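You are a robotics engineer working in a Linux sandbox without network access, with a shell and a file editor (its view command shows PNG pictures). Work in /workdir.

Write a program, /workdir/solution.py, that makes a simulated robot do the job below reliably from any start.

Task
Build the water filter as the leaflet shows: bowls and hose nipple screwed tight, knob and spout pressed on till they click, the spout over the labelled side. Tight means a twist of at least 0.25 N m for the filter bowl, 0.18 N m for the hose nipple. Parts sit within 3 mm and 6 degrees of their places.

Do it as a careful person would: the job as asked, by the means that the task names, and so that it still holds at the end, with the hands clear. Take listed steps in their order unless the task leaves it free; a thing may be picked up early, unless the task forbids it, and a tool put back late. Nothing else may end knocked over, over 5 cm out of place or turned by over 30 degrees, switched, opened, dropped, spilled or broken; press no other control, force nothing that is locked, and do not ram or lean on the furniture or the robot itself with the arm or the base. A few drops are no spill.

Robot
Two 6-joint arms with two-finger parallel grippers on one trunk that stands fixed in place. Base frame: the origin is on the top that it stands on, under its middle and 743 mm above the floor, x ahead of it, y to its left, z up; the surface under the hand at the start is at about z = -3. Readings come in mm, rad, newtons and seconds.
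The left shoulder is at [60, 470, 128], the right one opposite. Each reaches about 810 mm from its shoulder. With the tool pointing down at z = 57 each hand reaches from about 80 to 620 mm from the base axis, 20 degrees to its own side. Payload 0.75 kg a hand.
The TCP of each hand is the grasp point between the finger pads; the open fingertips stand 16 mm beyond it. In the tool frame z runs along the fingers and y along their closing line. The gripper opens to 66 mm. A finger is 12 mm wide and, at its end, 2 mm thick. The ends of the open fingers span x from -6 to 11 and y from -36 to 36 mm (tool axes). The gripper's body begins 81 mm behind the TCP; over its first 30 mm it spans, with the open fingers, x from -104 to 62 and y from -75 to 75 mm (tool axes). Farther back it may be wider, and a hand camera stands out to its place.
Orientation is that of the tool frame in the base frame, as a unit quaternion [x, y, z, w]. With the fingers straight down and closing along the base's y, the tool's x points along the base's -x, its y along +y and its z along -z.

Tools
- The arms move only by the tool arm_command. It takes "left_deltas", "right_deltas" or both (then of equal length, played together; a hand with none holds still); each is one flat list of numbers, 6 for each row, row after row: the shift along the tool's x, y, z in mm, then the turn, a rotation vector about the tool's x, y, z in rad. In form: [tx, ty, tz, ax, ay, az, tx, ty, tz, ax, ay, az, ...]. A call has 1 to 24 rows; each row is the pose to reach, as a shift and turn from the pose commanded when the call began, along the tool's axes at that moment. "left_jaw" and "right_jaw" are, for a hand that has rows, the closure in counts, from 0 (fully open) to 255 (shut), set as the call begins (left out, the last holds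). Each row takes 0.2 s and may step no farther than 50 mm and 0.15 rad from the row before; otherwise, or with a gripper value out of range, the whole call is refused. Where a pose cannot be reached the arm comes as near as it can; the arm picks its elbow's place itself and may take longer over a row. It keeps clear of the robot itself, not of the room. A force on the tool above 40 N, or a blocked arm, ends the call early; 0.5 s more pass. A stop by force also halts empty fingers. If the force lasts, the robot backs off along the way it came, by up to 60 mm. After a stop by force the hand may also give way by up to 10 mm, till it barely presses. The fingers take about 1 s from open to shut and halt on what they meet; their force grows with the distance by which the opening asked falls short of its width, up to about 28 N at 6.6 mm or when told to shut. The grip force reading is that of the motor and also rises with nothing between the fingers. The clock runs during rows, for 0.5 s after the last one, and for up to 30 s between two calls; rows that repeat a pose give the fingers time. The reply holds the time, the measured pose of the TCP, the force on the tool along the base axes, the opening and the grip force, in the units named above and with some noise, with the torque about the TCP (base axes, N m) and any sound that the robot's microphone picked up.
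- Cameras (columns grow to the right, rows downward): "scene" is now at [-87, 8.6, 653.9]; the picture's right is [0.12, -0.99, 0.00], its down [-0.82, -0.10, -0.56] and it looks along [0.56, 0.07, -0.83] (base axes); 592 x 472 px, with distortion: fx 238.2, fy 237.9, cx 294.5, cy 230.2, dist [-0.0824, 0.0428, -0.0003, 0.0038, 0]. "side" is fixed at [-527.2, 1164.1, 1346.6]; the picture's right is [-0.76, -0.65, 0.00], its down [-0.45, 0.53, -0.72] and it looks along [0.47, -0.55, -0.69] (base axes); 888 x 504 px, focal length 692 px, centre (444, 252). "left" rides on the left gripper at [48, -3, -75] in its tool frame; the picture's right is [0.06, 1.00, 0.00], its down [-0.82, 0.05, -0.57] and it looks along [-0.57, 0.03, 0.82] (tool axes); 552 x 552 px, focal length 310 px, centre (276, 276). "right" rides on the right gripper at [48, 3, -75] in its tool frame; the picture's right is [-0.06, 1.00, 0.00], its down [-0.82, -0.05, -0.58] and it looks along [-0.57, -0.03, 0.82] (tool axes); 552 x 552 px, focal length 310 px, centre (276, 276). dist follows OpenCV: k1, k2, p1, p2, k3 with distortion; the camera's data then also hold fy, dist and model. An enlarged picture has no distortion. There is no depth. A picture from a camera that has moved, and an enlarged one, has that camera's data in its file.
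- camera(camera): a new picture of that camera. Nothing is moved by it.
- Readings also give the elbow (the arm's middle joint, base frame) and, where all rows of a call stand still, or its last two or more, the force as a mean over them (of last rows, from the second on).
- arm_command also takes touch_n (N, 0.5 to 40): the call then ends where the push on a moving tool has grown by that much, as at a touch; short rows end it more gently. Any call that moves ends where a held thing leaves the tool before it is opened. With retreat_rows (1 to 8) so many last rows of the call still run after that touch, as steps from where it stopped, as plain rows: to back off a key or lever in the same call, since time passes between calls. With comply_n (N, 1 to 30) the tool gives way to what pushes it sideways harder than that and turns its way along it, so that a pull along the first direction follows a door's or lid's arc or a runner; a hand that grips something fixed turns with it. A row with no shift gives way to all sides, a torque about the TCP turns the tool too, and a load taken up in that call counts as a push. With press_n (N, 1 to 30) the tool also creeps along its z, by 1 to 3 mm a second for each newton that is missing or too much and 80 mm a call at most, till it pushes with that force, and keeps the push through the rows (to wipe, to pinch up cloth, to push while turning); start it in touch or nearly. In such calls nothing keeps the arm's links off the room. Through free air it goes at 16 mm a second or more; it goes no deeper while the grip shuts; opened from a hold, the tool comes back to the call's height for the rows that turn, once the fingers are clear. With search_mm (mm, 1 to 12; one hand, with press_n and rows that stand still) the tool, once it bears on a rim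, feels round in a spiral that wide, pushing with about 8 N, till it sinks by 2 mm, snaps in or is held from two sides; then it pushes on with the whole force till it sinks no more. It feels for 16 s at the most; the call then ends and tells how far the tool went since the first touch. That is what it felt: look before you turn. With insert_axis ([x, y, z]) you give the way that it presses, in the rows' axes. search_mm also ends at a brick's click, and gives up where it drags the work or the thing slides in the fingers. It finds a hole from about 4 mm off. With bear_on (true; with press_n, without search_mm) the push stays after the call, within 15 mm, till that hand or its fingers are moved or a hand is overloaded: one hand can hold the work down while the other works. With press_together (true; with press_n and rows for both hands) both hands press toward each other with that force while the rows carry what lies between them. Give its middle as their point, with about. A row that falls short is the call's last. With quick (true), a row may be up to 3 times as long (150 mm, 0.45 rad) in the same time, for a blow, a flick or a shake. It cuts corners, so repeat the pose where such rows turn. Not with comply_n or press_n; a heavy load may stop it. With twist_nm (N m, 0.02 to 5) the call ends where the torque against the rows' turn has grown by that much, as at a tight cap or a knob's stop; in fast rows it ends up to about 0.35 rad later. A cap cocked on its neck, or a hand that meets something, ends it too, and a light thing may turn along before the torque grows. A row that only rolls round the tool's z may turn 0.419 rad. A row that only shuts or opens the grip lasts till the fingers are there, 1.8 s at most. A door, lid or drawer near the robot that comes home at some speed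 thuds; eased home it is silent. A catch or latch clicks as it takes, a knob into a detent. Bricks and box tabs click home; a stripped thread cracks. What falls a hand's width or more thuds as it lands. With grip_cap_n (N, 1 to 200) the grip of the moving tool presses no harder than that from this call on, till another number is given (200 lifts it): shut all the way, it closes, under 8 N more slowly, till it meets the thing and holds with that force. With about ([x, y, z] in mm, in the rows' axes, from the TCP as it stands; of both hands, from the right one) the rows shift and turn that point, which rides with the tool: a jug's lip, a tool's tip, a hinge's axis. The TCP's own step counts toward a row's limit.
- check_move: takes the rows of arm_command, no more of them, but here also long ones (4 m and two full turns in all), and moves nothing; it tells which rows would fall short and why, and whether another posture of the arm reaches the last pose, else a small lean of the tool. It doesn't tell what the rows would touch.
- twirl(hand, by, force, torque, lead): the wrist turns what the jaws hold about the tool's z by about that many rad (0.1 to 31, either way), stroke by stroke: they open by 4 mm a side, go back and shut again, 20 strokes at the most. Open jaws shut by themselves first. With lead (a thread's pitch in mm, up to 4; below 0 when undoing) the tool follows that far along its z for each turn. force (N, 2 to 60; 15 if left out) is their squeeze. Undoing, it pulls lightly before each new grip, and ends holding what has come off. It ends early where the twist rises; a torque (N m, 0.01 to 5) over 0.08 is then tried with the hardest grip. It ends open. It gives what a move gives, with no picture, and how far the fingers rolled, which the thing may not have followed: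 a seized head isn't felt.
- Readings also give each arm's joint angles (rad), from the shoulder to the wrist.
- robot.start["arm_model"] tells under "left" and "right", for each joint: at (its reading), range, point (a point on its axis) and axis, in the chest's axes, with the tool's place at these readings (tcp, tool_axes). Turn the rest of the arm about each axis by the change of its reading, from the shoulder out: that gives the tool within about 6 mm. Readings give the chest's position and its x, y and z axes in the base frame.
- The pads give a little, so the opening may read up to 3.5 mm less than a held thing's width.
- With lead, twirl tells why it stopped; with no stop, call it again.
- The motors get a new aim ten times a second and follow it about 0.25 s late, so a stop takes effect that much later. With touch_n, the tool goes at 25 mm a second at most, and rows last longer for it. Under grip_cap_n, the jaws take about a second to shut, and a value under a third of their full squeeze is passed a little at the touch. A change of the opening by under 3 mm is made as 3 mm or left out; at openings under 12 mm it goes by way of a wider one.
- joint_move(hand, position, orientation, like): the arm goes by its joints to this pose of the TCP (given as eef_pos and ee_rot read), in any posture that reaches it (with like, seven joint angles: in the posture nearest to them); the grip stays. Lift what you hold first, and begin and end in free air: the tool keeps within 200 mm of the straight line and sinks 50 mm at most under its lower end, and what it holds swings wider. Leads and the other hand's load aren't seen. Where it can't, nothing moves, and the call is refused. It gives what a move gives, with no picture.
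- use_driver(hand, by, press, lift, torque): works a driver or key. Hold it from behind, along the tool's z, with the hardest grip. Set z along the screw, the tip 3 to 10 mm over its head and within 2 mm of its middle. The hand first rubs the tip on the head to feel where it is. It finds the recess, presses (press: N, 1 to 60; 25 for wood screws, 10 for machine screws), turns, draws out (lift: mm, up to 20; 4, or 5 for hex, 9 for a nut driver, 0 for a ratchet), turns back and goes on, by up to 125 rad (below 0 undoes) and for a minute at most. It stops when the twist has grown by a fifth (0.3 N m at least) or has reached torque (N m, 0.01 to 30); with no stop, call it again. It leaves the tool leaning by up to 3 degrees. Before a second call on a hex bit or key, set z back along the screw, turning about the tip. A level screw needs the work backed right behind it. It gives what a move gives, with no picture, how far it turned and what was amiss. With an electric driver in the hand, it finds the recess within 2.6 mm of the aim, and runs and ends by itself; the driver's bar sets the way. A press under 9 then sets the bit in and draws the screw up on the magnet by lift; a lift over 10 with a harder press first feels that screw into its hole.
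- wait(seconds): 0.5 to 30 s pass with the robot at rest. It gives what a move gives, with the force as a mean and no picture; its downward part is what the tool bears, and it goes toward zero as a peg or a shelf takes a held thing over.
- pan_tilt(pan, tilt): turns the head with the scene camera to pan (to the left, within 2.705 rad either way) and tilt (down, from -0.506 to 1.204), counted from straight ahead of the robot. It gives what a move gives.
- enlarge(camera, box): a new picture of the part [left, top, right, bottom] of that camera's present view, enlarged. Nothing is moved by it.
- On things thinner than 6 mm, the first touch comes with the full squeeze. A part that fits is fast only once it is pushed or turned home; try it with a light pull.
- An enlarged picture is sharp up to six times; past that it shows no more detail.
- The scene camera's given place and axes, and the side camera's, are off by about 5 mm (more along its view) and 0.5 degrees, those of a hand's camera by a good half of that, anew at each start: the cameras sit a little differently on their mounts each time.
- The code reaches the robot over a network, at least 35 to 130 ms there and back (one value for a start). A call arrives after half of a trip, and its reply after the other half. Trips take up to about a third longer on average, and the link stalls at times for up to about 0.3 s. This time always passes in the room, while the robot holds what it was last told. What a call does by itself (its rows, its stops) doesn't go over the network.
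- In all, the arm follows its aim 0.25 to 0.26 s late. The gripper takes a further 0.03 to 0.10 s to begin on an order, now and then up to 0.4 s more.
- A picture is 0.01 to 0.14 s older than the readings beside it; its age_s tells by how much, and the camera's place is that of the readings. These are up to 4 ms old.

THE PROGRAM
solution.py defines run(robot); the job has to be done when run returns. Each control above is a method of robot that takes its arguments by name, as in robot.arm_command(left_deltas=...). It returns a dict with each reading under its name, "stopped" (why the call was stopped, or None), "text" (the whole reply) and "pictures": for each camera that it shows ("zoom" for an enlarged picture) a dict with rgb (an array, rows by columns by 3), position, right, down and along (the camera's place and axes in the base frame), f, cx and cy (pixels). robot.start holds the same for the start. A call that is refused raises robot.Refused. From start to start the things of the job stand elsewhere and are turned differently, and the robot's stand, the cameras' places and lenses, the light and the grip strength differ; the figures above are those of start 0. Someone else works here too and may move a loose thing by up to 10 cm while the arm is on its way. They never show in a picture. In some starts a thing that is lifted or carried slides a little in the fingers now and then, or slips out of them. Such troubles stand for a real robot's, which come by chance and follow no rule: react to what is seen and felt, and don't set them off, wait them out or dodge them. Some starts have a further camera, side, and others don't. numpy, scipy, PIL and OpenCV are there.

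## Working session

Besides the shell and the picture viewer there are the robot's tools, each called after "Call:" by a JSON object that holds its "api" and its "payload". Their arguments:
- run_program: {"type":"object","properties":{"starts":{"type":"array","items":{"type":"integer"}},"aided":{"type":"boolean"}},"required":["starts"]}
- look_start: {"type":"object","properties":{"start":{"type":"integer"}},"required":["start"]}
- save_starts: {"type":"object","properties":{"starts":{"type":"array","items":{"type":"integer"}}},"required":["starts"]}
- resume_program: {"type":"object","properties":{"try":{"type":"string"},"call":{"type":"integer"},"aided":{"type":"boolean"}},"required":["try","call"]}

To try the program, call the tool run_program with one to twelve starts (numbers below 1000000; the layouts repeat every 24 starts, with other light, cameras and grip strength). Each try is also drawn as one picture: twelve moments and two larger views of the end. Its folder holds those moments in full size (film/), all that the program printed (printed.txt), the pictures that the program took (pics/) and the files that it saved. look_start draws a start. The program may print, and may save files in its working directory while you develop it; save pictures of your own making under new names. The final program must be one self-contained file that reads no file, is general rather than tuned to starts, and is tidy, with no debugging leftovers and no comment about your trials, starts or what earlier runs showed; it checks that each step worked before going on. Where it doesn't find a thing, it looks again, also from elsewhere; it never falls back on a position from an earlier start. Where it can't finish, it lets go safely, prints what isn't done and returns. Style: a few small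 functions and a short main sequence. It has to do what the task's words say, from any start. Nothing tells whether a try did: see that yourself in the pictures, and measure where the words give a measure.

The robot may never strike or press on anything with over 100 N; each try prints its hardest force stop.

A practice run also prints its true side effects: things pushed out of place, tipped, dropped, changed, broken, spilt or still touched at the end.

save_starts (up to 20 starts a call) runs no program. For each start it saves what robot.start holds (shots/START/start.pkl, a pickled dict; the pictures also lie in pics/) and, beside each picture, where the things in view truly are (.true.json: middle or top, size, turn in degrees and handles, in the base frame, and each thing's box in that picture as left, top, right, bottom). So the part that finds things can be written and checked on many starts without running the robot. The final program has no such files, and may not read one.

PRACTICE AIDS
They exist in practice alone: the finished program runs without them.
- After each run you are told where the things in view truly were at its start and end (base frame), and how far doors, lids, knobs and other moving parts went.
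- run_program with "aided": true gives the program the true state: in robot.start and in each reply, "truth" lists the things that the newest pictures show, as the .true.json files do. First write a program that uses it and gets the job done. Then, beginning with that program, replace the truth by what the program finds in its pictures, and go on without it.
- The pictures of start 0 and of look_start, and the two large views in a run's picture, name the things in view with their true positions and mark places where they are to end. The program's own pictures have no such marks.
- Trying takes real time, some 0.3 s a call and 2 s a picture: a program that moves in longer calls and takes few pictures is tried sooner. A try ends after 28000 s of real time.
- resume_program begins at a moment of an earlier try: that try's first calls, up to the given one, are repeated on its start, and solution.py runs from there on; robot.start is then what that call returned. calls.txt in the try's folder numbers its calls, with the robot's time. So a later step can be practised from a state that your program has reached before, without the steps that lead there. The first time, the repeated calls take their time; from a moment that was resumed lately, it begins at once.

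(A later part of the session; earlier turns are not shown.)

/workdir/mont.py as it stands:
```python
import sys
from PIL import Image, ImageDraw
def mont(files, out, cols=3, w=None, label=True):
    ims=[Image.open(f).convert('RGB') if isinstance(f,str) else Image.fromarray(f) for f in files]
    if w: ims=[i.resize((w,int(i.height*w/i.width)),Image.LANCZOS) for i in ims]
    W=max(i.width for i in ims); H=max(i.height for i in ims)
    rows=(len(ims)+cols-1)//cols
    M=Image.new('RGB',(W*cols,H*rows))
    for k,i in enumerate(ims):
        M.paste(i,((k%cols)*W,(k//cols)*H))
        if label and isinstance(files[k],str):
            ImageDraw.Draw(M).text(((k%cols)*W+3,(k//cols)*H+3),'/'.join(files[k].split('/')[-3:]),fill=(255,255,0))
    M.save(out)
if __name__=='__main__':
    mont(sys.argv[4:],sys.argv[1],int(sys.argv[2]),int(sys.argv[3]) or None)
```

```bash
cd /workdir && cat src/g_job.py src/z_dev.py
```

```text
# ------------------------------------------------------------------ the steps

STEPS = ([('sieve', INLET), ('nipple', INLET)] + [('seal', socket) for socket in SOCKETS]
         + [(f'{filling} cartridge', socket) for filling, socket in zip(('sediment', 'carbon', 'clay'), SOCKETS)]
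         + [(name, socket) for name in ('plug', 'bowl') for socket in SOCKETS] + [('knob', STEM), ('spout', OUTLET)])
THREADS = {'nipple': (2.0, 0.18), 'bowl': (3.0, 0.25)}  # the pitch, and the twist in N m that counts as tight
WRIST_DRAG = 0.15  # what the wrist's own friction adds to the twist that is read


def target(job, part, place, height):
    """The part's pose at a height over its place; a plug goes by the cartridge under it."""
    pose = job.on_head(*place, height) @ spin(Z, np.pi)
    if part.name == 'plug':
        tops = [origin(other.pose @ shift(z=100 * job.scale)) for other in job.parts
                if other.kind.form == 'cartridge' and other.fitted]
        pose[:2, 3] = min(tops, key=lambda top: norm(top - origin(pose)))[:2]
    return pose


def proud(job, part, place):
    """How far the part stands above its seat; infinite if it is beside it or crooked."""
    offset = origin(inv(target(job, part, place, part.kind.seat)) @ part.pose)
    return offset[2] if norm(offset[:2]) < 3.5 and lean(part.pose) < (15 if part.kind.height < 25 else 6) * DEG else np.inf


def entered(job, part, place):
    return proud(job, part, place) < (part.kind.mouth - part.kind.seat) * job.scale


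def move(job, part, goal, depth):
    """Takes the part to a pose; gives the arm that still holds it there."""
    _, arm, held, turn = plan(job, part, part.pose, goal)
    grasp(job, arm, part, held, turn)
    arm.glide(shift(z=rise(job, part, part.pose)) @ arm.pose, 10, free=False)
    put(job, arm, goal, depth)
    return arm


def choose(job, loose, place):
    """The loose part to use next. It is first handed across by way of the table if that is much easier."""
    goal = target(job, loose[0], place, loose[0].kind.rest)
    ways = [(plan(job, part, part.pose, goal)[0], part, None) for part in loose]
    if min(way[0] for way in ways) > 7:
        ways += [(3 + plan(job, part, part.pose, spot)[0] + plan(job, part, spot, goal)[0], part, spot)
                 for part in loose for spot in free_spots(job, part, np.array([150, 0, 0]))]
    cost, part, spot = min(ways, key=lambda way: way[0])
    if not np.isfinite(cost):
        raise Trouble(f'no {part.name} is within reach')
    if spot is not None:
        let_go(job, move(job, part, spot, 0))
    return part


def bring(job, name, place):
    """Sets a part of this name in its place, unless one stands there already."""
    loose = [part for part in job.parts if part.name == name and not part.fitted and part.pose is not None]
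    if not loose:
        raise Trouble(f'no {name} is in sight')
    for part in loose:
        if entered(job, part, place):
            return part
    part = choose(job, loose, place)
    kind = part.kind
    arm = move(job, part, target(job, part, place, kind.rest), (kind.mouth - kind.rest) * job.scale)
    if name != 'spout':
        let_go(job, arm)
        inspect(job, arm, part, place, 2 if name == 'seal' else kind.rest)
    return part


def inspect(job, arm, part, place, height):
    """Measures a part that should stand at this height in its place."""
    track_head(job)
    part.pose = target(job, part, place, height)
    examine(job, arm, part, PLACED)
    if not entered(job, part, place):
        raise Trouble(f'the {part.name} is not in its place')


def best_hand(job, tools, opening, part):
    """The arm and the tool pose, out of several, that are easiest to come to."""
    stations = np.stack([tools, tools @ shift(z=-HOVER)], 1)
    costs = np.array([strain(arm, stations, opening, job.solids(part)) for arm in job.arms]) - 3 * lean(tools)
    if not np.isfinite(costs).any():
        raise Trouble(f'no hand gets to the {part.name}')
    side, best = np.unravel_index(costs.argmin(), costs.shape)
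    return job.arms[side], tools[best]


def tamp(job, part, place):
    """Pats a seal flat with both fingertips, where it stands highest and opposite."""
    opening = 57.5 * job.scale
    high = np.arctan2(part.pose[1, 2], part.pose[0, 2]) + np.pi / 2
    over = (shift(*origin(job.on_head(*place, 20))) @ spin(Z, high + np.array([0, np.pi, 0.3, np.pi + 0.3]))[:, None]
            @ spin(Y, np.pi - np.array([0, 0.3, -0.3])) @ shift(-3.5, 0, -17)).reshape(-1, 4, 4)
    arm, tool = best_hand(job, over, opening, part)
    approach(job, arm, tool, opening)
    arm.glide(tool)
    arm.settle(tool, PINCH, 0.6)
    arm.glide(shift(z=-16.5 * job.scale) @ tool, 4, free=False)
    arm.push(arm.angles(shift(z=-16.5 * job.scale) @ tool), 4)
    arm.opening -= 6
    arm.glide(tool, 6, free=False)
    arm.glide(tool @ shift(z=-HOVER))
    inspect(job, arm, part, place, part.kind.seat)


def wind_back(job, arm, part, offset, squeeze):
    """Grips a part from above with the wrist wound back, and its axis so far along the tool's x."""
    grip = shift(*origin(part.pose @ shift(z=part.kind.floor * job.scale))) @ spin(Y, np.pi) @ shift(z=-17)
    tool = arm.tool(np.r_[arm.angles(grip)[:5], -2.85]) @ shift(-offset)
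    above = shift(z=24) @ tool
    arm.opening = jaw_room(job, part)
    if norm(arm.miss(above, np.zeros(3))) < 10 and lean(arm.pose) > 3.1:
        arm.roll(-2.85 - arm.q[5])
    else:
        job.go(arm, arm.within_reach(shift(z=6) @ above))
    arm.settle(above, PINCH, 2, 3)
    arm.glide(tool, 8)
    arm.settle(tool, PINCH, 0.8)
    arm.grip(0, squeeze)
    check_grip(job, arm, part)


def unhand(job, arm, part):
    arm.grip(jaw_room(job, part))
    arm.take_aim()
    arm.glide(shift(z=24) @ arm.pose, 10)


def run_down(job, arm, part):
    """Spins a part down its thread with a light grip, stroke by stroke, until it resists."""
    for _ in range(5):
        wind_back(job, arm, part, 0, 12)
        q = arm.q
        arm.push(q, 4)
        stopped = arm.roll(5.7, twist_nm=0.12)
        part.pose = shift(z=(q - arm.q)[5] / (2 * np.pi) * THREADS[part.name][0]) @ part.pose
        resists = stopped or arm.twist > WRIST_DRAG + 0.1 or not in_grip(job, arm, part)
        unhand(job, arm, part)
        if resists:
            return


def tighten(job, arm, part):
    """Turns a part on in small steps with a firm grip; tells the twist that it took."""
    wind_back(job, arm, part, PINCH[0], 26)
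    axis, twists = arm.aim @ shift(PINCH[0]), [0, 0]
    for angle in np.arange(0.05, 1, 0.05):
        if arm.send([axis @ spin(Z, angle) @ shift(-PINCH[0])] * 3) or not in_grip(job, arm, part):
            break
        twists.append(arm.twist - WRIST_DRAG)
        if min(twists[-2:]) > 1.15 * THREADS[part.name][1]:
            break
    unhand(job, arm, part)
    return sorted(twists)[-2]


def screw(job, part, place):
    arm = min(job.arms, key=lambda arm: norm(origin(arm.shoulder - part.pose)))
    twist = 0
    for _ in range(4):
        if twist < 0.08:
            run_down(job, arm, part)
            inspect(job, arm, part, place, part.kind.seat)
        twist = tighten(job, arm, part)
        inspect(job, arm, part, place, part.kind.seat)
        if twist > THREADS[part.name][1]:
            return
    raise Trouble(f'the {part.name} does not get tight')


def press_home(job, arm, most):
    """Presses down ever harder, up to so many N; tells whether something clicked."""
    q = arm.q
    for force in range(6, most + 1, 4):
        stopped = arm.push(q, force)
        if stopped or job.link.heard('snap', 'click'):
            break
    return job.link.heard('snap', 'click')


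def press(job, part, place, most):
    """Presses on a part's top with the fingertips; tells whether it clicked."""
    top, opening = part.pose @ shift(z=part.kind.height * job.scale), 0.25 * part.kind.waist
    tools = shift(*origin(top)) @ TURNS[:, None] @ spin(Y, np.pi - np.array([0, 0.15, 0.3])) @ shift(-3.5, 0, -17)
    arm, tool = best_hand(job, tools.reshape(-1, 4, 4), opening, part)
    approach(job, arm, tool, opening)
    arm.glide(shift(z=5) @ tool)
    arm.settle(shift(z=5) @ tool, PINCH, 1.0)
    arm.glide(tool, 3, free=False)
    clicked = press_home(job, arm, most)
    back_off(arm)
    inspect(job, arm, part, place, part.kind.seat)
    return clicked


def press_spout(job, part, place):
    """Presses the spout down by its pipe and collar; tells whether it clicked."""
    arm = next(arm for arm in job.arms if arm.part is part)
    clicked = press_home(job, arm, 58)
    let_go(job, arm)
    inspect(job, arm, part, place, part.kind.seat)
    return clicked


def fasten(job, part, place):
    if part.name in THREADS:
        screw(job, part, place)
    elif part.name in ('knob', 'spout'):
        if not (press(job, part, place, 58) if part.name == 'knob' else press_spout(job, part, place)):
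            raise Trouble(f'the {part.name} did not click')
    elif part.name == 'seal':
        for _ in range(3):
            if proud(job, part, place) + 30 * lean(part.pose) > 1.3:
                tamp(job, part, place)
    elif proud(job, part, place) > 1.5:
        press(job, part, place, part.kind.force + 6)
    if proud(job, part, place) > 3:
        raise Trouble(f'the {part.name} is not all the way home')
    part.fitted = True


def set_aside(job, arm):
    """Stands the held part on the table."""
    part = arm.part
    spots = free_spots(job, part, origin(arm.pose))
    put(job, arm, min(spots, key=lambda spot: easiest(job, arm, part, spot, arm.held[None], 35)[0][0]), 0)
    let_go(job, arm)


def recover(job):
    for arm in job.arms:
        if arm.part is not None and arm.gap > 2:
            raise RuntimeError('holding')
        arm.part = None
        if abs(arm.q - Arm.PARKED).max() > 0.1:
            arm.grip(max(arm.opening, arm.gap + 10))
            job.park(arm)
    take_stock(job, table_views(job))


def fit(job, name, place):
    for _ in range(3):
        try:
            return fasten(job, bring(job, name, place), place)
        except Trouble as trouble:
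            recover(job)
    raise Trouble('gave up')


def run(robot):
    job = Job(robot)
    get_bearings(job)
    for name, place in STEPS:
        fit(job, name, place)
    for arm in job.arms:
        job.park(arm)


# ---- development only
import pickle, sys, time, traceback, base64
np.set_printoptions(precision=1, suppress=True, linewidth=200)
DEV = dict(n=0, t=0, views=[], fits=[], calls=[], truth=[], job=None, states=[])
LOG = open('log.txt', 'w')
def say(*a): print('[%d %.0fs]' % (DEV['n'], DEV['t']), *a, file=LOG, flush=True)
def stack(k=6):
    f = sys._getframe(2); names = []
    while f and len(names) < k:
        if f.f_code.co_name not in names[-1:] and f.f_code.co_name != 'wrapped': names.append(f.f_code.co_name)
        f = f.f_back
    return names
def hook(owner, name, before=None, after=None):
    space = globals() if owner is None else None
    inner = space[name] if owner is None else getattr(owner, name)
    def wrapped(*a, **k):
        memo = before(*a, **k) if before else None
        out = inner(*a, **k)
        if after: after(out, memo, *a, **k)
        return out
    if owner is None: space[name] = wrapped
    else: setattr(owner, name, wrapped)
def a_call(r, memo, self, control, **kw):
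    DEV['n'] += 1; DEV['t'] = self.readings['t']
    if r.get('truth'): DEV['truth'] = r['truth']
    DEV['calls'].append(dict(n=DEV['n'], control=control, by=stack(), kw=kw, r={k: v for k, v in r.items() if k != 'pictures'}))
    news = [l for l in r['text'].split('\n') if control in ('arm_command', 'joint_move') and l and not l.startswith(('left_', 'right_', 'chest', 'head pan', 'left joints', 'right joints', 't:'))]
    if news or r.get('stopped'): say('NEWS', stack()[1:5], r.get('stopped'), news)
hook(Link, 'call', None, a_call)
def form(shape): return next((k for k, p in PIECES.items() if p is shape.pieces), 'fingers')
def a_refine(out, memo, views, shape, pose, spread, frame=None, reaches=None):
    for v in views:
        if not hasattr(v, 'id'):
            v.id = len(DEV['views'])
            DEV['views'].append(dict(n=DEV['n'], f=v.focal, cx=v.centre[0] + .5, cy=v.centre[1] + .5, clear=cv2.imencode('.png', v.clear)[1], jpg=cv2.imencode('.jpg', np.clip(v.rgb * .8, 0, 255).astype(np.uint8), [1, 95, 7, 0x111111])[1]))
    DEV['fits'].append(dict(n=DEV['n'], by=stack(8), views=[(v.id, v.pose, [(form(s), p) for s, p in v.blockers]) for v in views], form=form(shape), colour=shape.colour, scale=shape.scale, start=pose, spread=spread, frame=frame, pose=out[0], share=out[1]))
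hook(None, 'refine', None, a_refine)
hook(None, 'sighting', None, lambda out, memo, *a, **k: DEV['fits'][-1].update(score=out[0]))
hook(Job, '__init__', None, lambda out, memo, self, robot: DEV.update(job=self))
def state(job):
    return dict(n=DEV['n'], head=job.head, scale=job.scale, rack=job.rack, stand=job.stand, scene_pose=job.scene_pose, errors=[a.errors for a in job.arms], brackets=[a.bracket for a in job.arms], gains=[a.camera.gain for a in job.arms] + [job.scene.gain], parts=[(p.pose, p.fitted) for p in job.parts], arms=[(a.aim, a.aim_known, a.opening, a.droop.copy(), a.friction.copy()) for a in job.arms])
def b_fit(job, name, place): DEV['states'].append(state(job)); say('=== STEP', STEPS.index((name, place)), name)
hook(None, 'fit', b_fit)
def tl(pose): return pose[:2, 2] / DEG
def a_examine(out, memo, job, arm, part=None, *a, **k):
    part = part or arm.part
    F = [f for f in DEV['fits'][-4:] if f['n'] == DEV['n']]
    for f in F: f['chosen'] = f['pose'] is part.pose
    rel = inv(job.head) @ part.pose
    say(' see', stack()[0], part.name[:6], arm.name[0], 'score', ' '.join('%.2f' % f.get('score', 0) for f in F), 'moved', origin(part.pose - memo), 'tilt', tl(part.pose), 'head', origin(rel) / job.scale, 'gap %.1f' % arm.gap)
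hook(None, 'examine', lambda job, arm, part, *a, **k: part.pose, a_examine)
hook(None, 'check_hold', lambda job, arm: arm.pose @ arm.held, a_examine)
hook(Arm, 'settle', lambda *a, **k: DEV['n'], lambda out, n, arm, goal, tip, *a, **k: say('   settle', stack()[0], DEV['n'] - n, arm.miss(goal, tip)))
hook(None, 'lower', None, lambda out, memo, arm, goal, *a, **k: say('  lowered', arm.miss(goal @ inv(arm.held), origin(arm.held)), 'F', arm.link.readings[arm.name + '_force']))
hook(None, 'grasp', lambda job, arm, part, held, *a: say(' take', part.name, arm.name, origin(part.pose), 'tilt %.2f' % np.arctan2(-held[0, 2], -held[2, 2])))
hook(Arm, 'push', None, lambda out, memo, arm, q, force: say('   push', force, arm.miss(arm.tool(q), PINCH), 'F', arm.link.readings[arm.name + '_force']))
hook(Arm, 'roll', lambda arm, *a, **k: arm.q, lambda out, q, arm, *a, **k: k and say('   rolled %.2f' % (arm.q - q)[5], 'z %.1f' % ((arm.pose - DEV['job'].head)[2, 3] / DEV['job'].scale), 'F', arm.link.readings[arm.name + '_force'], 'M', arm.link.readings[arm.name + '_ft_torque'], arm.gap))
hook(None, 'track_head', lambda job: job.head, lambda out, h, job: say('  head', stack()[0], 'score', *['%.2f' % f['score'] for f in DEV['fits'][-4:] if f['n'] == DEV['n']], np.array2string(to_vector(inv(DEV['states'][0]['head']) @ job.head)[[0, 1, 5]] / [1, 1, DEG], precision=2)))
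hook(None, 'tighten', lambda *a: DEV['n'], lambda out, n, job, arm, part: say('  tightened', part.name, '%.2f' % out, *['%.2f/%.0f' % (c['r'][arm.name + '_ft_torque'][2], c['r'][arm.name + '_opening']) for c in DEV['calls'] if c['n'] > n and c['by'][1] == 'tighten']))
hook(Trouble, '__init__', lambda self, *a: say('TROUBLE', *a, stack()))
RESUME = None
def resumed(robot):
    st = pickle.loads(base64.b64decode(RESUME))
    pictures = {name: robot.camera(camera=name)['pictures'][name] for name in ('left', 'right', 'scene')}
    robot.start = dict(robot.wait(seconds=.5), pictures=pictures)
    DEV['n'] = st['n'] + 4
    global get_bearings
    def get_bearings(job):
        job.head, job.scale, job.rack, job.stand, job.scene_pose = (st[k] for k in ('head', 'scale', 'rack', 'stand', 'scene_pose'))
        job.scene = Camera(job.link, 'scene', pictures['scene']); job.scene.gain = st['gains'][2]
        for a, e, b, g, s in zip(job.arms, st['errors'], st['brackets'], st['gains'], st['arms']):
            a.errors, a.bracket, a.camera.gain = e, b, g; a.aim, a.aim_known, a.opening, a.droop, a.friction = s
        for p, (pose, fitted) in zip(job.parts, st['parts']): p.pose, p.fitted = pose, fitted
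    done = sum(f for _, f in st['parts'])
    global fit
    inner = fit
    def fit(job, name, place):
        if done <= STEPS.index((name, place)) < done + st['count']: inner(job, name, place)
_run = run
def run(robot):
    t0 = time.time()
    try:
        if RESUME: resumed(robot)
        _run(robot)
    except Exception: traceback.print_exc(file=LOG); print(traceback.format_exc()[-200:])
    job = DEV.pop('job'); DEV['state'] = state(job); pickle.dump(DEV, open('log.pkl', 'wb')); LOG.flush()
    print('fitted %d, real %.0f s, cpu %.0f' % (sum(p.fitted for p in job.parts), time.time() - t0, time.process_time()))
```

```bash
cd /workdir && sed -n 320,345p src/d_move.py; sed -n 1,50p src/e_world.py; cat dev/lib.py; cat dev/resume.py; ls runs | tail -15
```

```text
        else:
            path = np.vstack([leg(a, b, 6) for a, b in zip(stops[way], stops[way[1:]])])
            return path, clearances(arm, path, opening, solids, load).min(1)
    if berth > 8:
        return route(arm, goal, solids, opening, load, up, berth / 2)
    raise Trouble(f'the {arm.name} arm finds no clear way')


def strain(arm, tools, opening, solids):
    """What each row of tool poses costs the arm as a straight move: infinite if it can't be done."""
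    q = arm.angles(tools)
    fine = reachable(q).all(1) & (np.ptp(q[..., 5], axis=1) < 1)
    costs = np.full(len(q), np.inf)
    if fine.any():
        q = q[fine]
        room = clearances(arm, q, opening, solids).min(1)
        awkward = (4 * np.maximum(0.9 - q[..., 2], 0) + 0.5 * abs(q[..., 3]) + 3 * np.maximum(0.8 - q[..., 4], 0)
                   + 0.12 * abs(q[..., 5]) + 3 * np.maximum(abs(q[..., 5]) - 2.6, 0))
        costs[fine] = np.where(room.min(1) > 1, awkward.max(1) + (np.maximum(14 - room, 0) ** 2).sum(1) / 25, np.inf)
    return costs


# ------------------------------------------------------------------ what is where

TABLE_AREA = (40, 580, -640, 700)
SEEN = 0.17  # the least score of a thing that is looked at closely


@dataclass(eq=False)
class Part:
    name: str
    kind: Kind
    pose: np.ndarray = None  # None while it isn't known
    fitted: bool = False


class Job:
    """The robot, the head and the parts."""

    def __init__(self, robot):
        self.link = Link(robot)
        self.arms = [Arm(self.link, name) for name in ('left', 'right')]
        self.parts = [Part(name, kind) for name, kind in KINDS.items() for _ in range(kind.count)]
        self.scene = self.scene_pose = self.head = self.rack = self.stand = None
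        self.scale = 0.96

    @property
    def table(self):
        return self.head[2, 3] - HEAD_HEIGHT * self.scale

    def shape(self, form, colour=''):
        return Shape(PIECES[form], colour, self.scale)

    def on_head(self, x, y, z=0.0):
        return self.head @ shift(*self.scale * np.array([x, y, z]))

    def overlook(self, point, radius):
        """A view from the robot's head of what lies round a point, without what the arms cover."""
        view = View(self.scene.shoot(self.scene_pose, point, radius), self.scene_pose)
        for arm in self.arms:
            for corners in arm.hulls():
                view.mask(corners)
        return view

    def balls(self, part):
        """Balls that fill a part, in its own axes."""
        kind = part.kind
        if kind.form == 'spout':
            balls = np.array([(*point, 7) for point in SPOUT_LINE[::3]] + [(0, 0, 7, 7), (0, 0, 28, 16)])
        else:
            size = min(kind.height, kind.radius) / 2
import os; os.environ['OMP_NUM_THREADS']='1'; os.environ['OPENBLAS_NUM_THREADS']='1'
import pickle, sys, re, glob, time, numpy as np
sys.path.insert(0,'/workdir')
for _f in sorted(glob.glob('/workdir/src/[a-w]_*.py')): exec(compile(open(_f).read(), _f, 'exec'))
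np.set_printoptions(precision=2, suppress=True, linewidth=200)
from mont import mont
class FakeRobot:
    class Refused(Exception): pass
    start = pickle.load(open('/workdir/shots/0/start.pkl','rb'))
def restore(job, st):
    job.head, job.scale, job.rack, job.stand, job.scene_pose = (st[k] for k in ('head','scale','rack','stand','scene_pose'))
    for a,e,b,g in zip(job.arms, st['errors'], st['brackets'], st['gains']): a.errors, a.bracket, a.camera.gain = e, b, g
    for p,(pose,fitted) in zip(job.parts, st['parts']): p.pose, p.fitted = pose, fitted
    return job
def load(run): return pickle.load(open(glob.glob('/workdir/runs/%s/log.pkl' % run)[0],'rb'))
def sub(path, old, new):
    path = glob.glob('/workdir/src/%s*.py' % path)[0]
    s = open(path).read(); assert s.count(old) == 1, (path, old, s.count(old)); open(path, 'w').write(s.replace(old, new))
def view_of(D, entry, scale):
    k, pose, blockers = entry; d = D['views'][k]
    v = View(dict(d, rgb=np.zeros((8,8,3))), pose); v.rgb = cv2.imdecode(d['jpg'], 1).astype(np.float32) / .8; v.clear = cv2.imdecode(d['clear'], 0)
    v.blockers = [(Shape(PIECES[f], '', scale), p) for f, p in blockers]; return v
def draw(v,S,p,size=300,half=None,dots=True):
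    P,_=v.outline(S,p); uv=v.project(apply(p,P if len(P) else S.core)); lo,hi=uv.min(0),uv.max(0); m=(lo+hi)/2; h=half or (hi-lo).max()*.7; k=size/2/h
    im=cv2.warpAffine(np.clip(v.rgb,0,255).astype(np.uint8),np.array([[k,0,size/2-m[0]*k],[0,k,size/2-m[1]*k]]),(size,size))
    for u,c in zip((uv-m)*k+size/2,v.read(v.clear,uv)) if dots else (): cv2.circle(im,tuple(np.round(u*16).astype(int)),14,(0,255,0) if c else (255,0,255),-1,cv2.LINE_AA,4)
    return im
def shape_of(f): return Shape(PIECES[f['form']], f['colour'], f['scale'])
def label(im, text): cv2.putText(im, text, (3, 12), 0, .4, (0,0,0), 3); cv2.putText(im, text, (3, 12), 0, .4, (255,255,0), 1); return im
def sheet(ims, out='/workdir/tmp/s.png', cols=5):
    ims = list(ims); ims += [np.zeros_like(ims[0])] * (-len(ims) % cols if len(ims) > cols else 0)
    cv2.imwrite(out, np.vstack([np.hstack(ims[i:i+cols]) for i in range(0, len(ims), cols)])[..., ::-1])
TN = {'sieve':'sieve','nipple':'nipple','seal':'seal','cartridge':'cartridge','plug':'plug','bowl':'bowl','knob':'knob','spout':'spout'}
HT = {k.form: k.height for k in KINDS.values()}
def chosen(D):
    out = []
    for n in sorted({f['n'] for f in D['fits'] if 'best_fit' in f['by']}):
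        f = max((f for f in D['fits'] if f['n'] == n and 'best_fit' in f['by']), key=lambda f: (f.get('chosen', 0), f.get('score', 0)))
        f['what'] = next(b for b in f['by'][f['by'].index('best_fit') + 1:] if b not in ('examine', '<genexpr>')); f['first'] = next(g for g in D['fits'] if g['n'] == n and 'best_fit' in g['by'])
        c = next(c for c in D['calls'] if c['n'] == n); f['mid'] = origin(f['pose'] @ shift(z=HT[f['form']] * f['scale'] / 2))
        T = [t for t in c['r'].get('truth') or [] if f['form'] in t['name']]
        f['truth'] = min(T, key=lambda t: norm(t['centre'] - f['mid'])) if T else None
        out.append(f)
    return out
def true_frame(F):
    A = np.array([f['mid'] for f in F if f['truth'] and f['what'] != 'check_hold' and f['form'] != 'spout']); B = np.array([f['truth']['centre'] for f in F if f['truth'] and f['what'] != 'check_hold' and f['form'] != 'spout'])
    c = A.mean(0); x = solve(lambda x: (apply(shift(*c) @ to_pose(x * [20,20,20,.004,.004,.01]) @ shift(*-c), B) - A).ravel() / .5, np.zeros(6), 100, 3)
    x = solve(lambda x: (apply(shift(*c) @ to_pose(x * [20,20,20,.004,.004,.01]) @ shift(*-c), B) - A).ravel() / .5, x, 2, 5)
    return shift(*c) @ to_pose(x * [20,20,20,.004,.004,.01]) @ shift(*-c)
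# usage: resume.py RUN STEP COUNT  -> builds solution.py, prints the call number
exec(open('/workdir/dev/lib.py').read())
import base64, subprocess
D = load(sys.argv[1]); st = next(s for s in D['states'] if sum(f for _, f in s['parts']) == int(sys.argv[2])); st['count'] = int(sys.argv[3])
subprocess.run(['/workdir/build.sh', *sys.argv[4:], 'z_dev.py'])
s = open('/workdir/solution.py').read().replace('RESUME = None', 'RESUME = %r' % base64.b64encode(pickle.dumps(st)))
open('/workdir/solution.py', 'w').write(s); print('call', st['n'])
019_start26
019_start27
019_start28
019_start29
019_start31
019_start34
020_start24
020_start26
020_start27
020_start28
020_start30
020_start31
020_start32
020_start33
020_start35
```

```bash
cd /workdir && for s in 24 26 27 28 31 33 35; do echo "#### $s"; ./lg 020_start$s "TROUBLE|tightened|NEWS" 200; done
```

```text
#### 24
[145 330s] NEWS ['roll', 'run_down', 'screw', 'fasten'] stopped in row 7 (left hand): the torque grew by the amount asked;
[164 358s] tightened nipple 0.22 0.31/31 0.32/31 0.34/31 0.29/31 0.37/30 0.40/30
[505 894s] TROUBLE the plug does not go in ['put', 'move', 'bring', 'fit', 'run', '<module>']
#### 26
[149 343s] NEWS ['roll', 'run_down', 'screw', 'fasten'] stopped in row 14 (left hand): the torque grew by the amount asked;
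[177 384s] tightened nipple 0.24 0.09/28 0.20/28 0.30/28 0.24/28 0.34/28 0.28/29 0.29/28 0.27/28 0.28/28 0.22/28 0.22/28 0.39/27 0.41/27
[633 1103s] NEWS ['roll', 'run_down', 'screw', 'fasten'] stopped in row 10 (left hand): the torque grew by the amount asked;
[648 1124s] tightened bowl 0.42 0.57/36 0.69/36
[732 1264s] NEWS ['roll', 'run_down', 'screw', 'fasten'] stopped in row 11 (right hand): the torque grew by the amount asked;
[747 1286s] tightened bowl 0.68 0.84/36 0.83/36
[811 1404s] NEWS ['roll', 'run_down', 'screw', 'fasten'] stopped in row 10 (right hand): the torque grew by the amount asked;
[825 1423s] tightened bowl 0.47 0.71/36 0.62/36
[865 1482s] NEWS ['push', 'press_home', 'press', 'fasten'] None ['heard: snap']
[901 1533s] NEWS ['push', 'press_home', 'press_spout', 'fasten'] None ['heard: snap']
#### 27
[145 326s] NEWS ['roll', 'run_down', 'screw', 'fasten'] stopped in row 9 (left hand): the torque grew by the amount asked;
[166 357s] tightened nipple 0.30 0.40/30 0.29/30 0.30/30 0.21/29 0.07/29 0.32/29 0.47/29 0.45/29
[233 463s] TROUBLE no seal is within reach ['choose', 'bring', 'fit', 'run', '<module>', '_run_code']
[558 958s] TROUBLE the plug does not go in ['put', 'move', 'bring', 'fit', 'run', '<module>']
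#### 28
[150 328s] NEWS ['roll', 'run_down', 'screw', 'fasten'] stopped in row 14 (left hand): the torque grew by the amount asked;
[164 348s] tightened nipple 0.27 0.42/31 0.45/31
[530 912s] NEWS ['roll', 'run_down', 'screw', 'fasten'] stopped in row 4 (left hand): the torque grew by the amount asked;
[547 936s] tightened bowl 0.42 0.19/40 0.34/40 0.57/40 0.64/39
[628 1077s] NEWS ['roll', 'run_down', 'screw', 'fasten'] stopped in row 5 (left hand): the torque grew by the amount asked;
[647 1103s] tightened bowl 0.45 0.13/39 0.22/39 0.60/39 0.72/39
[730 1243s] NEWS ['roll', 'run_down', 'screw', 'fasten'] stopped in row 6 (left hand): the torque grew by the amount asked;
[746 1266s] tightened bowl 0.50 0.77/39 0.65/39
[796 1338s] NEWS ['push', 'press_home', 'press', 'fasten'] None ['heard: snap']
[821 1376s] TROUBLE the spout has shifted in the hand ['check_hold', 'line_up', 'put', 'move', 'bring', 'fit']
#### 31
[137 310s] NEWS ['roll', 'run_down', 'screw', 'fasten'] stopped in row 14 (left hand): the held thing left the tool;
[157 355s] tightened nipple 0.23 0.29/29 0.30/29 0.34/29 0.38/29 0.45/29
[580 1020s] NEWS ['roll', 'run_down', 'screw', 'fasten'] stopped in row 9 (left hand): the torque grew by the amount asked;
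[602 1055s] tightened bowl 0.43 0.14/37 0.16/37 0.13/37 0.14/37 0.11/37 0.23/37 0.38/37 0.58/37 0.65/37
[676 1186s] NEWS ['roll', 'run_down', 'screw', 'fasten'] stopped in row 7 (left hand): the torque grew by the amount asked;
[692 1209s] tightened bowl 0.35 0.59/37 0.50/37
[779 1356s] NEWS ['roll', 'run_down', 'screw', 'fasten'] stopped in row 8 (left hand): the torque grew by the amount asked;
[795 1379s] tightened bowl 0.41 0.60/37 0.56/37
[840 1446s] NEWS ['push', 'press_home', 'press', 'fasten'] None ['heard: snap']
[886 1511s] NEWS ['push', 'press_home', 'press_spout', 'fasten'] None ['heard: snap']
#### 33
[156 355s] NEWS ['roll', 'run_down', 'screw', 'fasten'] stopped in row 4 (left hand): the torque grew by the amount asked;
[170 376s] tightened nipple 0.23 0.39/28 0.38/28
[622 1097s] NEWS ['roll', 'run_down', 'screw', 'fasten'] stopped in row 8 (left hand): the torque grew by the amount asked;
[639 1122s] tightened bowl 0.33 0.12/35 0.27/35 0.48/35 0.61/35
[715 1257s] NEWS ['roll', 'run_down', 'screw', 'fasten'] stopped in row 7 (right hand): the torque grew by the amount asked;
[729 1277s] tightened bowl 0.47 0.69/35 0.62/35
[798 1401s] NEWS ['roll', 'run_down', 'screw', 'fasten'] stopped in row 5 (right hand): the torque grew by the amount asked;
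[814 1424s] tightened bowl 0.39 0.20/36 0.25/36 0.54/36 0.55/36
[856 1491s] NEWS ['push', 'press_home', 'press', 'fasten'] None ['heard: snap']
[894 1548s] NEWS ['push', 'press_home', 'press_spout', 'fasten'] None ['heard: snap']
#### 35
[144 329s] NEWS ['roll', 'run_down', 'screw', 'fasten'] stopped in row 13 (left hand): the held thing left the tool;
[162 368s] tightened nipple 0.25 0.28/28 0.40/28 0.42/28
[563 977s] NEWS ['roll', 'run_down', 'screw', 'fasten'] stopped in row 3 (left hand): the torque grew by the amount asked;
[578 997s] tightened bowl 0.45 0.60/36 0.68/36
[650 1124s] NEWS ['roll', 'run_down', 'screw', 'fasten'] stopped in row 3 (left hand): the torque grew by the amount asked;
[665 1144s] tightened bowl 0.70 0.88/36 0.85/36
[750 1285s] NEWS ['roll', 'run_down', 'screw', 'fasten'] stopped in row 3 (left hand): the torque grew by the amount asked;
[764 1304s] tightened bowl 0.69 0.84/36 0.91/36
[808 1375s] NEWS ['push', 'press_home', 'press', 'fasten'] None ['heard: snap']
[850 1436s] NEWS ['push', 'press_home', 'press_spout', 'fasten'] None ['heard: snap']
```

```bash
cd /workdir && ls runs/020_start26 && cat runs/020_start26/printed.txt && ls runs/020_start26/film | head -20; for f in runs/020_start26/*.txt runs/020_start26/*.json; do echo $f; wc $f; done
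```

```text
calls.txt
film
film.png
log.pkl
log.txt
pics
printed.txt
solution.py
fitted 16, real 2964 s, cpu 232
00_0s.png
01_59s.png
02_113s.png
03_195s.png
04_277s.png
05_381s.png
06_527s.png
07_728s.png
08_997s.png
09_1168s.png
10_1370s.png
11_1546s.png
runs/020_start26/calls.txt
  909  3636 21043 runs/020_start26/calls.txt
runs/020_start26/log.txt
  364  5144 27484 runs/020_start26/log.txt
runs/020_start26/printed.txt
 1  7 32 runs/020_start26/printed.txt
runs/020_start26/*.jsonwc: 'runs/020_start26/*.json': No such file or directory
```

```bash
cd /workdir && ./lg 020_start24 . 200 | awk '/STEP 8/{p=1} p' | head -120
```

```text
[356 670s] === STEP 8 plug
[356 670s] take plug left [90.5 -87.1 -4.2] tilt 0.15
[358 677s] see grasp plug l score 0.72 0.73 moved [0.3 -2.2 -0.1] tilt [-0.1 -0.1] head [-188.5 -211.9 -39.4] gap 40.2
[360 681s] see grasp plug l score 0.71 0.71 moved [0.1 0. 0.2] tilt [-0.1 -0. ] head [-188.5 -211.8 -39.2] gap 31.3
[361 683s] settle grasp 1 [-0.4 -0.2 0.1]
[363 686s] settle grasp 1 [-0.2 -0.4 0.8]
[365 687s] see grasp plug l score 0.63 0.62 moved [-0. 0. 0.] tilt [-0.1 -0. ] head [-188.5 -211.8 -39.2] gap 12.2
[369 695s] see line_up plug l score 0.57 0.59 0.65 0.65 moved [-0.1 0.1 0.4] tilt [0.2 -0.2] head [1.4 99.5 120. ] gap 12.2
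[370 695s] head line_up score 0.78 [-0.27 -0.12 0.04]
[372 701s] settle line_up 1 [-0.3 -0.2 -0.7]
[377 708s] lowered [1.7 -1.5 3.6] F [0.0, -0.4, 14.5]
[378 709s] push 4 [0. 0.1 2.1] F [0.2, 0.9, 14.1]
[379 710s] push 8 [-0.3 0.1 1.6] F [0.1, 1.6, 17.5]
[380 711s] push 12 [0. 0.1 1.1] F [-2.0, 1.5, 18.0]
[381 712s] push 16 [-0.4 0. -1. ] F [-0.7, 0.3, 16.8]
[386 718s] head inspect score 0.78 [-0.27 -0.12 0.03]
[388 718s] see inspect plug l score 0.71 0.69 moved [0.8 -0.6 -0.6] tilt [0.4 0.5] head [2. 100. 94.2] gap 40.2
[388 718s] === STEP 9 plug
[388 718s] take plug right [284.6 -170.1 -4.2] tilt 0.60
[391 729s] see grasp plug r score 0.78 0.77 moved [0.6 -0.9 -0. ] tilt [0. -0.] head [10.9 -280.7 -39.3] gap 40.5
[393 732s] see grasp plug r score 0.69 0.69 moved [0.3 0. -0. ] tilt [0. -0.] head [11.1 -280.6 -39.3] gap 31.6
[394 734s] settle grasp 1 [-1.1 0.3 -1.2]
[396 737s] settle grasp 1 [0.7 0.1 -0.3]
[398 739s] see grasp plug r score 0.70 0.70 moved [0.5 0.2 -0.1] tilt [0. -0.] head [11.6 -280.4 -39.5] gap 11.9
[402 747s] see line_up plug r score 0.42 0.42 0.44 0.44 moved [0.1 -0.1 -0.2] tilt [0.6 0.8] head [0.9 -1.6 120.1] gap 11.9
[403 747s] head line_up score 0.76 [-0.25 -0.11 0.02]
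[409 758s] settle line_up 5 [0.6 -0.7 -1.4]
[414 765s] lowered [0.8 1.5 5.2] F [-4.6, -9.9, 2.7]
[415 766s] push 4 [-0.2 0.1 2.5] F [0.1, 1.7, 8.6]
[416 767s] push 8 [-0.1 -0.4 0.8] F [0.1, 1.6, 9.5]
[417 768s] push 12 [0.3 -0.1 -0.4] F [-2.9, -5.1, 9.7]
[422 774s] head inspect score 0.75 [-0.24 -0.1 0.02]
[424 774s] see inspect plug r score 0.75 0.75 moved [0.1 -0.9 0.1] tilt [-0.1 0.7] head [0.8 -1. 94.9] gap 40.0
[424 774s] === STEP 10 plug
[424 774s] take plug right [416.7 -45.5 -4.2] tilt 0.60
[426 787s] see grasp plug r score 0.77 0.78 moved [1.4 -0.3 -0.6] tilt [0. -0.1] head [135.3 -147. -39.9] gap 40.0
[428 790s] see grasp plug r score 0.64 0.64 moved [-0.1 -0.2 0. ] tilt [0. -0.1] head [135.2 -147.2 -39.9] gap 30.8
[429 792s] settle grasp 1 [0.7 -0.4 0.8]
[430 794s] settle grasp 0 [0.3 -0.5 0. ]
[432 796s] see grasp plug r score 0.66 0.67 moved [0. -0.4 0.1] tilt [0. 0.] head [135.3 -147.7 -39.8] gap 11.9
[436 804s] see line_up plug r score 0.57 0.55 0.67 0.67 moved [0.1 -0.1 0.2] tilt [-0. 0.4] head [3.2 -101. 117.3] gap 11.9
[437 804s] head line_up score 0.75 [-0.23 -0.12 0.02]
[440 811s] settle line_up 2 [-0.3 -0.3 0.4]
[444 817s] lowered [1.2 3.2 8.2] F [3.3, 2.7, 9.1]
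[447 818s] see line_up plug r score 0.51 0.50 0.60 0.57 moved [0. -0. 0.1] tilt [0.5 0.7] head [-0.7 -102.8 107.8] gap 11.9
[448 818s] head line_up score 0.76 [-0.23 -0.11 0.02]
[458 835s] settle line_up 9 [0.2 1.3 0.6]
[462 840s] lowered [1.7 2.9 8.8] F [2.1, 2.3, 4.2]
[465 842s] see line_up plug r score 0.64 0.63 0.66 0.65 moved [0. -0.3 -0.1] tilt [0.3 0.7] head [1.1 -101.9 107.7] gap 11.9
[466 842s] head line_up score 0.76 [-0.23 -0.1 0.03]
[468 847s] settle line_up 1 [-0.4 -0.5 -1.2]
[472 852s] lowered [1. 3.1 8.5] F [1.3, 1.4, 7.7]
[475 854s] see line_up plug r score 0.59 0.56 0.64 0.63 moved [-0.1 -0.1 0.1] tilt [0.4 0.6] head [0.7 -102.4 109.5] gap 11.9
[476 854s] head line_up score 0.75 [-0.24 -0.13 0.03]
[480 862s] settle line_up 3 [0.5 0.1 0.1]
[482 864s] lowered [0.6 1.7 12.9] F [4.7, 6.8, 0.3]
[485 866s] see line_up plug r score 0.67 0.67 0.63 0.64 moved [0.1 -0.2 0. ] tilt [-0.1 0.5] head [2.6 -101.2 112.8] gap 11.9
[486 866s] head line_up score 0.76 [-0.24 -0.11 0.03]
[489 873s] settle line_up 2 [0.4 0.2 -0. ]
[493 878s] lowered [0.5 1.4 8.2] F [0.2, 0.6, 8.5]
[496 880s] see line_up plug r score 0.55 0.55 0.58 0.60 moved [0. -0. -0.2] tilt [0.4 0.6] head [-0.1 -102.2 109.8] gap 11.9
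[497 880s] head line_up score 0.75 [-0.23 -0.11 0.03]
[500 887s] settle line_up 2 [0.2 -0.4 -1.3]
[504 892s] lowered [1.1 2.1 8. ] F [1.3, 1.8, 6.0]
[505 894s] TROUBLE the plug does not go in ['put', 'move', 'bring', 'fit', 'run', '<module>']
<run_path>.Trouble: the plug does not go in
During handling of the above exception, another exception occurred:
RuntimeError: holding
```

```bash
cd /workdir && for s in 24 26 27 28 31 33 35; do echo "#### $s"; ./lg 020_start$s . 200 | awk '/STEP 8/{p=1} /STEP 11/{p=0} p' | grep -E "take|lowered|push|see inspect" | sed -e 's/score.*moved/moved/' -e 's/^\[[0-9]* [0-9]*s\]//' | cut -c1-110 | awk '/push/{printf "%s:%s ", $2, $5; next} {print}' | head -30; done
```

```text
#### 24
 take plug left [90.5 -87.1 -4.2] tilt 0.15
 lowered [1.7 -1.5 3.6] F [0.0, -0.4, 14.5]
4:2.1] 8:1.6] 12:1.1] 16:-1.  see inspect plug l moved [0.8 -0.6 -0.6] tilt [0.4 0.5] head [2. 100. 94.2] gap 40.2
 take plug right [284.6 -170.1 -4.2] tilt 0.60
 lowered [0.8 1.5 5.2] F [-4.6, -9.9, 2.7]
4:2.5] 8:0.8] 12:-0.4]  see inspect plug r moved [0.1 -0.9 0.1] tilt [-0.1 0.7] head [0.8 -1. 94.9] gap 40.0
 take plug right [416.7 -45.5 -4.2] tilt 0.60
 lowered [1.2 3.2 8.2] F [3.3, 2.7, 9.1]
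 lowered [1.7 2.9 8.8] F [2.1, 2.3, 4.2]
 lowered [1. 3.1 8.5] F [1.3, 1.4, 7.7]
 lowered [0.6 1.7 12.9] F [4.7, 6.8, 0.3]
 lowered [0.5 1.4 8.2] F [0.2, 0.6, 8.5]
 lowered [1.1 2.1 8. ] F [1.3, 1.8, 6.0]
#### 26
 take plug right [200.1 -367. -4.2] tilt 0.15
 lowered [0.9 1.7 12. ] F [1.8, 5.0, 3.7]
 lowered [1. 2.2 4.7] F [2.2, 7.7, 11.0]
4:2.1] 8:2.9] 12:0.9] 16:1.6] 20:1.5] 24:-0.4]  see inspect plug r moved [-0. -0.4 -0.8] tilt [0.7 0.2] head [0.1 101.7 94. ] gap 40.2
 take plug right [390.9 -279.2 -4.2] tilt 0.30
 lowered [0.9 0.5 6. ] F [0.5, -0.1, 8.4]
4:2.6] 8:1.5] 12:2.2] 16:0.8] 20:0.6]  see inspect plug r moved [1.4 0.4 1.5] tilt [-0.8 0.7] head [1.7 0.1 96.4] gap 39.9
 take plug right [114.9 -353.1 -4.2] tilt -0.30
 lowered [0.3 0.4 2.9] F [1.2, 1.4, 10.2]
4:1.8] 8:0.7]  see inspect plug r moved [0.1 0.3 1.2] tilt [-0.4 -0.9] head [0.7 -100.3 96.1] gap 40.2
#### 27
 take plug left [99.2 -78.4 -4.1] tilt 0.15
 lowered [0.6 -1.1 5.4] F [2.3, -3.3, 6.8]
4:0.3] 8:1. 12:-0.3]  see inspect plug l moved [0.3 -0.6 -0. ] tilt [0. 0.4] head [0.1 100. 94.8] gap 39.7
 take plug left [197.9 -164. -4.1] tilt 0.45
 lowered [0.9 -1.9 5.8] F [-1.3, 0.7, 9.8]
4:3. 8:0.5] 12:1.9] 16:0.7]  see inspect plug l moved [0.2 -1.1 2. ] tilt [-0.7 0.6] head [1.5 -1. 96.8] gap 40.0
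6:-0.3] 10:-0.3] 14:-0.3] 18:-0.4] 22:-2.1] 26:-2.2] 30:-2.2] 34:-2.3]  see inspect plug l moved [-0. -0.8 -0.6] tilt [0.7 0. ] head [1.3 -0.6 94.2] gap 39.7
 take plug right [285.5 -200.6 -4.1] tilt 0.15
 lowered [0.4 1.3 7.6] F [4.9, 11.4, 8.3]
 lowered [1.3 2.1 7.9] F [5.6, 9.4, 8.6]
 lowered [0.7 2.3 7.9] F [2.7, 5.6, 8.5]
 lowered [0.4 0.7 8. ] F [5.2, 11.2, 7.0]
 lowered [1.6 1.8 8. ] F [4.4, 7.8, 10.9]
 lowered [1.1 2.6 8.2] F [5.5, 10.3, 6.6]
#### 28
 take plug left [83.8 -105.1 -3.2] tilt 0.15
 lowered [1.1 -1.4 5.3] F [-1.7, -0.6, 10.9]
4:1.3] 8:1.2] 12:0.2]  see inspect plug l moved [0.9 -0.7 0.3] tilt [0. 0.3] head [0.7 100. 95.1] gap 40.3
 take plug left [174.3 -145.4 -3.2] tilt 0.45
 lowered [1.2 -1.8 4. ] F [1.0, -2.5, 11.8]
4:2.9] 8:1.9] 12:0.8]  see inspect plug l moved [1.3 -1.1 1.1] tilt [-0.1 0.2] head [1.2 -1.6 95.9] gap 40.3
 take plug right [402.4 -170.6 -3.2] tilt 0.45
 lowered [1.8 2.2 8.3] F [1.4, 3.7, 7.5]
 lowered [1.1 2.4 8.1] F [0.2, 0.4, 6.6]
 lowered [0.9 2.4 7.4] F [2.6, 8.8, 5.2]
4:3. 8:0.8] 12:0.3] 16:1.7] 20:-0.6]  see inspect plug r moved [-0.2 -0.3 -0. ] tilt [0.1 0.5] head [0.9 -101. 94.8] gap 40.3
#### 31
 take plug left [166.3 -60.8 -3.8] tilt 0.15
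 lowered [2.1 -2. 6.7] F [0.6, -0.1, 9.7]
4:1.5] 8:1.2] 12:1.2] 16:1.1] 20:-1.2]  see inspect plug l moved [1. -1.3 -0.2] tilt [0. -0.5] head [1.4 100.2 94.6] gap 40.3
 take plug right [348.5 -162.4 -3.8] tilt 0.60
 lowered [0.5 1.2 5.6] F [2.9, 7.7, 9.7]
4:2.6] 8:0.9] 12:2.9] 16:0.9] 20:0.9] 24:0.5]  see inspect plug r moved [-0.6 -0. 1.9] tilt [-1.4 -4.9] head [-0.5 -0.5 96.8] gap 40.5
6:-1.9] 10:-2. 14:-2. 18:-2.1] 22:-3.2] 26:-3.3] 30:-4.3] 34:-4.5]  see inspect plug l moved [-0.1 -0.5 -0.7] tilt [0.2 0.3] head [0.1 -1. 94. ] gap 39.6
 take plug right [401.5 -79.6 -3.8] tilt 0.30
 lowered [1.7 1.6 7.6] F [3.4, 8.4, 7.7]
 lowered [0.9 2.9 5.9] F [2.7, 4.7, 10.9]
4:0.9] 8:2.7] 12:2.1] 16:1.3] 20:-0.6]  see inspect plug r moved [-0.8 -0.2 -0.1] tilt [-0.2 0.1] head [0.3 -100.6 94.7] gap 40.3
#### 33
 take plug right [192.5 -242.1 -4.7] tilt 0.30
 lowered [0.2 1.7 1.3] F [1.0, 1.9, 7.0]
4:0.5]  see inspect plug r moved [-0.1 0.6 1.7] tilt [0.2 0.4] head [1. 102.2 96.6] gap 40.0
6:-0.2] 10:-1.8] 14:-1.8] 18:-1.9] 22:-1.9] 26:-1.9] 30:-1.9] 34:-1.9]  see inspect plug l moved [0.3 0.7 -0.7] tilt [0.7 0. ] head [1.5 102.3 94. ] gap 40.6
 take plug right [133.4 -261.7 -4.7] tilt 0.00
 lowered [0.5 0.7 1.8] F [0.0, 0.4, 3.9]
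4:1.5] 8:1.3] 12:-0.5]  see inspect plug r moved [0.3 0.5 -0.4] tilt [0.6 -0.4] head [1.3 0.3 94.4] gap 40.3
 take plug right [375.6 -284.4 -4.7] tilt -0.15
 lowered [0.7 1. 6. ] F [1.0, 0.6, 7.8]
4:3. 8:1.2] 12:1.2] 16:0.5]  see inspect plug r moved [0.1 0.1 -0. ] tilt [0.6 -0. ] head [0.2 -101.1 94.8] gap 40.0
#### 35
 take plug left [123. -34.8 -3.8] tilt 0.15
 lowered [1.6 -2.2 2.6] F [0.8, 0.1, 9.9]
4:1.4] 8:0.4]  see inspect plug l moved [0.4 -0.7 0.7] tilt [-0.6 1.9] head [1.2 99.8 95.6] gap 40.1
 take plug left [226.3 -114.2 -3.8] tilt 0.30
 lowered [0.3 -0.8 3.3] F [-0.2, -2.4, 9.4]
4:2.5] 8:1.5] 12:0.7]  see inspect plug l moved [0.1 -0.5 1.8] tilt [-0.7 1.3] head [0. 0. 96.8] gap 40.1
6:-0.2] 10:-0.2] 14:-0.4] 18:-2. 22:-2. 26:-2.1] 30:-2.1] 34:-2.1]  see inspect plug l moved [-0.1 -0.3 -0.1] tilt [0.6 0.4] head [-0.2 0.2 94.7] gap 40.3
 take plug left [310.4 -78.6 -3.8] tilt 0.30
 lowered [1. -1.7 5.5] F [0.3, -0.3, 8.8]
4:1.5] 8:2.6] 12:1.1] 16:1.7] 20:-0.7]  see inspect plug l moved [0.1 -0.5 0.1] tilt [0.4 -0.1] head [1. -102.1 94.9] gap 40.1
```

```bash
cd /workdir && cat dev/calls.py dev/shows.py; python dev/calls.py 020_start24 436 448 plug | cut -c1-220
```

```text
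# usage: calls.py RUN from to [truth regex]
exec(open('/workdir/dev/lib.py').read())
np.set_printoptions(precision=1)
D=load(sys.argv[1]); h='left'
for c in D['calls']:
    h = 'left' if 'left_deltas' in c['kw'] else 'right' if 'right_deltas' in c['kw'] else c['kw'].get('hand', h)
    if int(sys.argv[2]) <= c['n'] <= int(sys.argv[3]) and h+'_force' in c['r']:
        r = c['r']; T=[(t['centre'],t['yaw'],t['tilt']) for t in r.get('truth') or [] if len(sys.argv) > 4 and re.search(sys.argv[4], t['name'])]
        if len(T) > 1: T = [min(T, key=lambda t: norm(np.array(t[0]) - r[h+'_eef_pos']))]
        print(re.sub(r'\.0\b|[\'\[\],]', '', '%d %s %s | F %s | Mz %s w %s q6 %.2f | %s %s' % (c['n'], c['by'][1:3], r[h+'_eef_pos'], r[h+'_force'], r[h+'_ft_torque'][2], r[h+'_opening'], r[h+'_joint angles'][6], T, (r.get('stopped') or '')[11:70] + ' '.join(l for l in r['text'].splitlines() if l.startswith('heard')))))
# usage: shows.py RUNPREFIX start:n start:n ... [size=330]
exec(open('/workdir/dev/lib.py').read())
ims = []; size = int(os.environ.get('SIZE', 264)); cache = {}
for item in sys.argv[2:]:
    st, n = item.split(':'); n = int(n); D = cache.get(st) or cache.setdefault(st, load(sys.argv[1] + '_start' + st))
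    f = max((f for f in D['fits'] if f['n'] == n), key=lambda f: (f.get('chosen', 0), f.get('score', 0)))
    for e in f['views']: ims.append(label(draw(view_of(D, e, f['scale']), shape_of(f), f['pose'], size), '%s %.2f sh %.2f' % (item, f.get('score', 0), f['share'])))
sheet(ims, cols=1320 // size)
438 follow glide 291 -1.3 181.9 | F 3.3 6 2.6 | Mz 0 w 11.9 q6 -0.63 | (291 3 159 -3 0) 
439 follow nudge 293.5 -3.1 180.7 | F 3.3 2.8 0.3 | Mz 0.1 w 11.9 q6 -0.62 | (294 1 158 -3 1) 
440 follow nudge 292.1 -1.8 181.4 | F -2 -2.2 -2.8 | Mz -0.08 w 11.9 q6 -0.62 | (292 2 158 -3 0) 
441 follow nudge 292.7 0.7 177.6 | F 0.3 0.2 2.5 | Mz 0.03 w 11.9 q6 -0.64 | (292 5 155 -3 0) 
442 follow nudge 293 -1.3 176 | F 6.6 8.3 -0.4 | Mz 0.1 w 11.9 q6 -0.63 | (293 3 153 -4 0) 
443 follow nudge 292.5 0 175.7 | F 4.5 6.3 4.5 | Mz -0.02 w 11.9 q6 -0.64 | (292 5 153 -3 1) 
444 follow nudge 293.2 1 175.4 | F 3.3 2.7 9.1 | Mz 0.07 w 11.9 q6 -0.65 | (293 6 153 -3 1) 
445 follow glide 290.8 -3 180.2 | F -1.3 -2.8 -5.4 | Mz 0.05 w 11.9 q6 -0.62 | (290 1 157 -3 1) 
```

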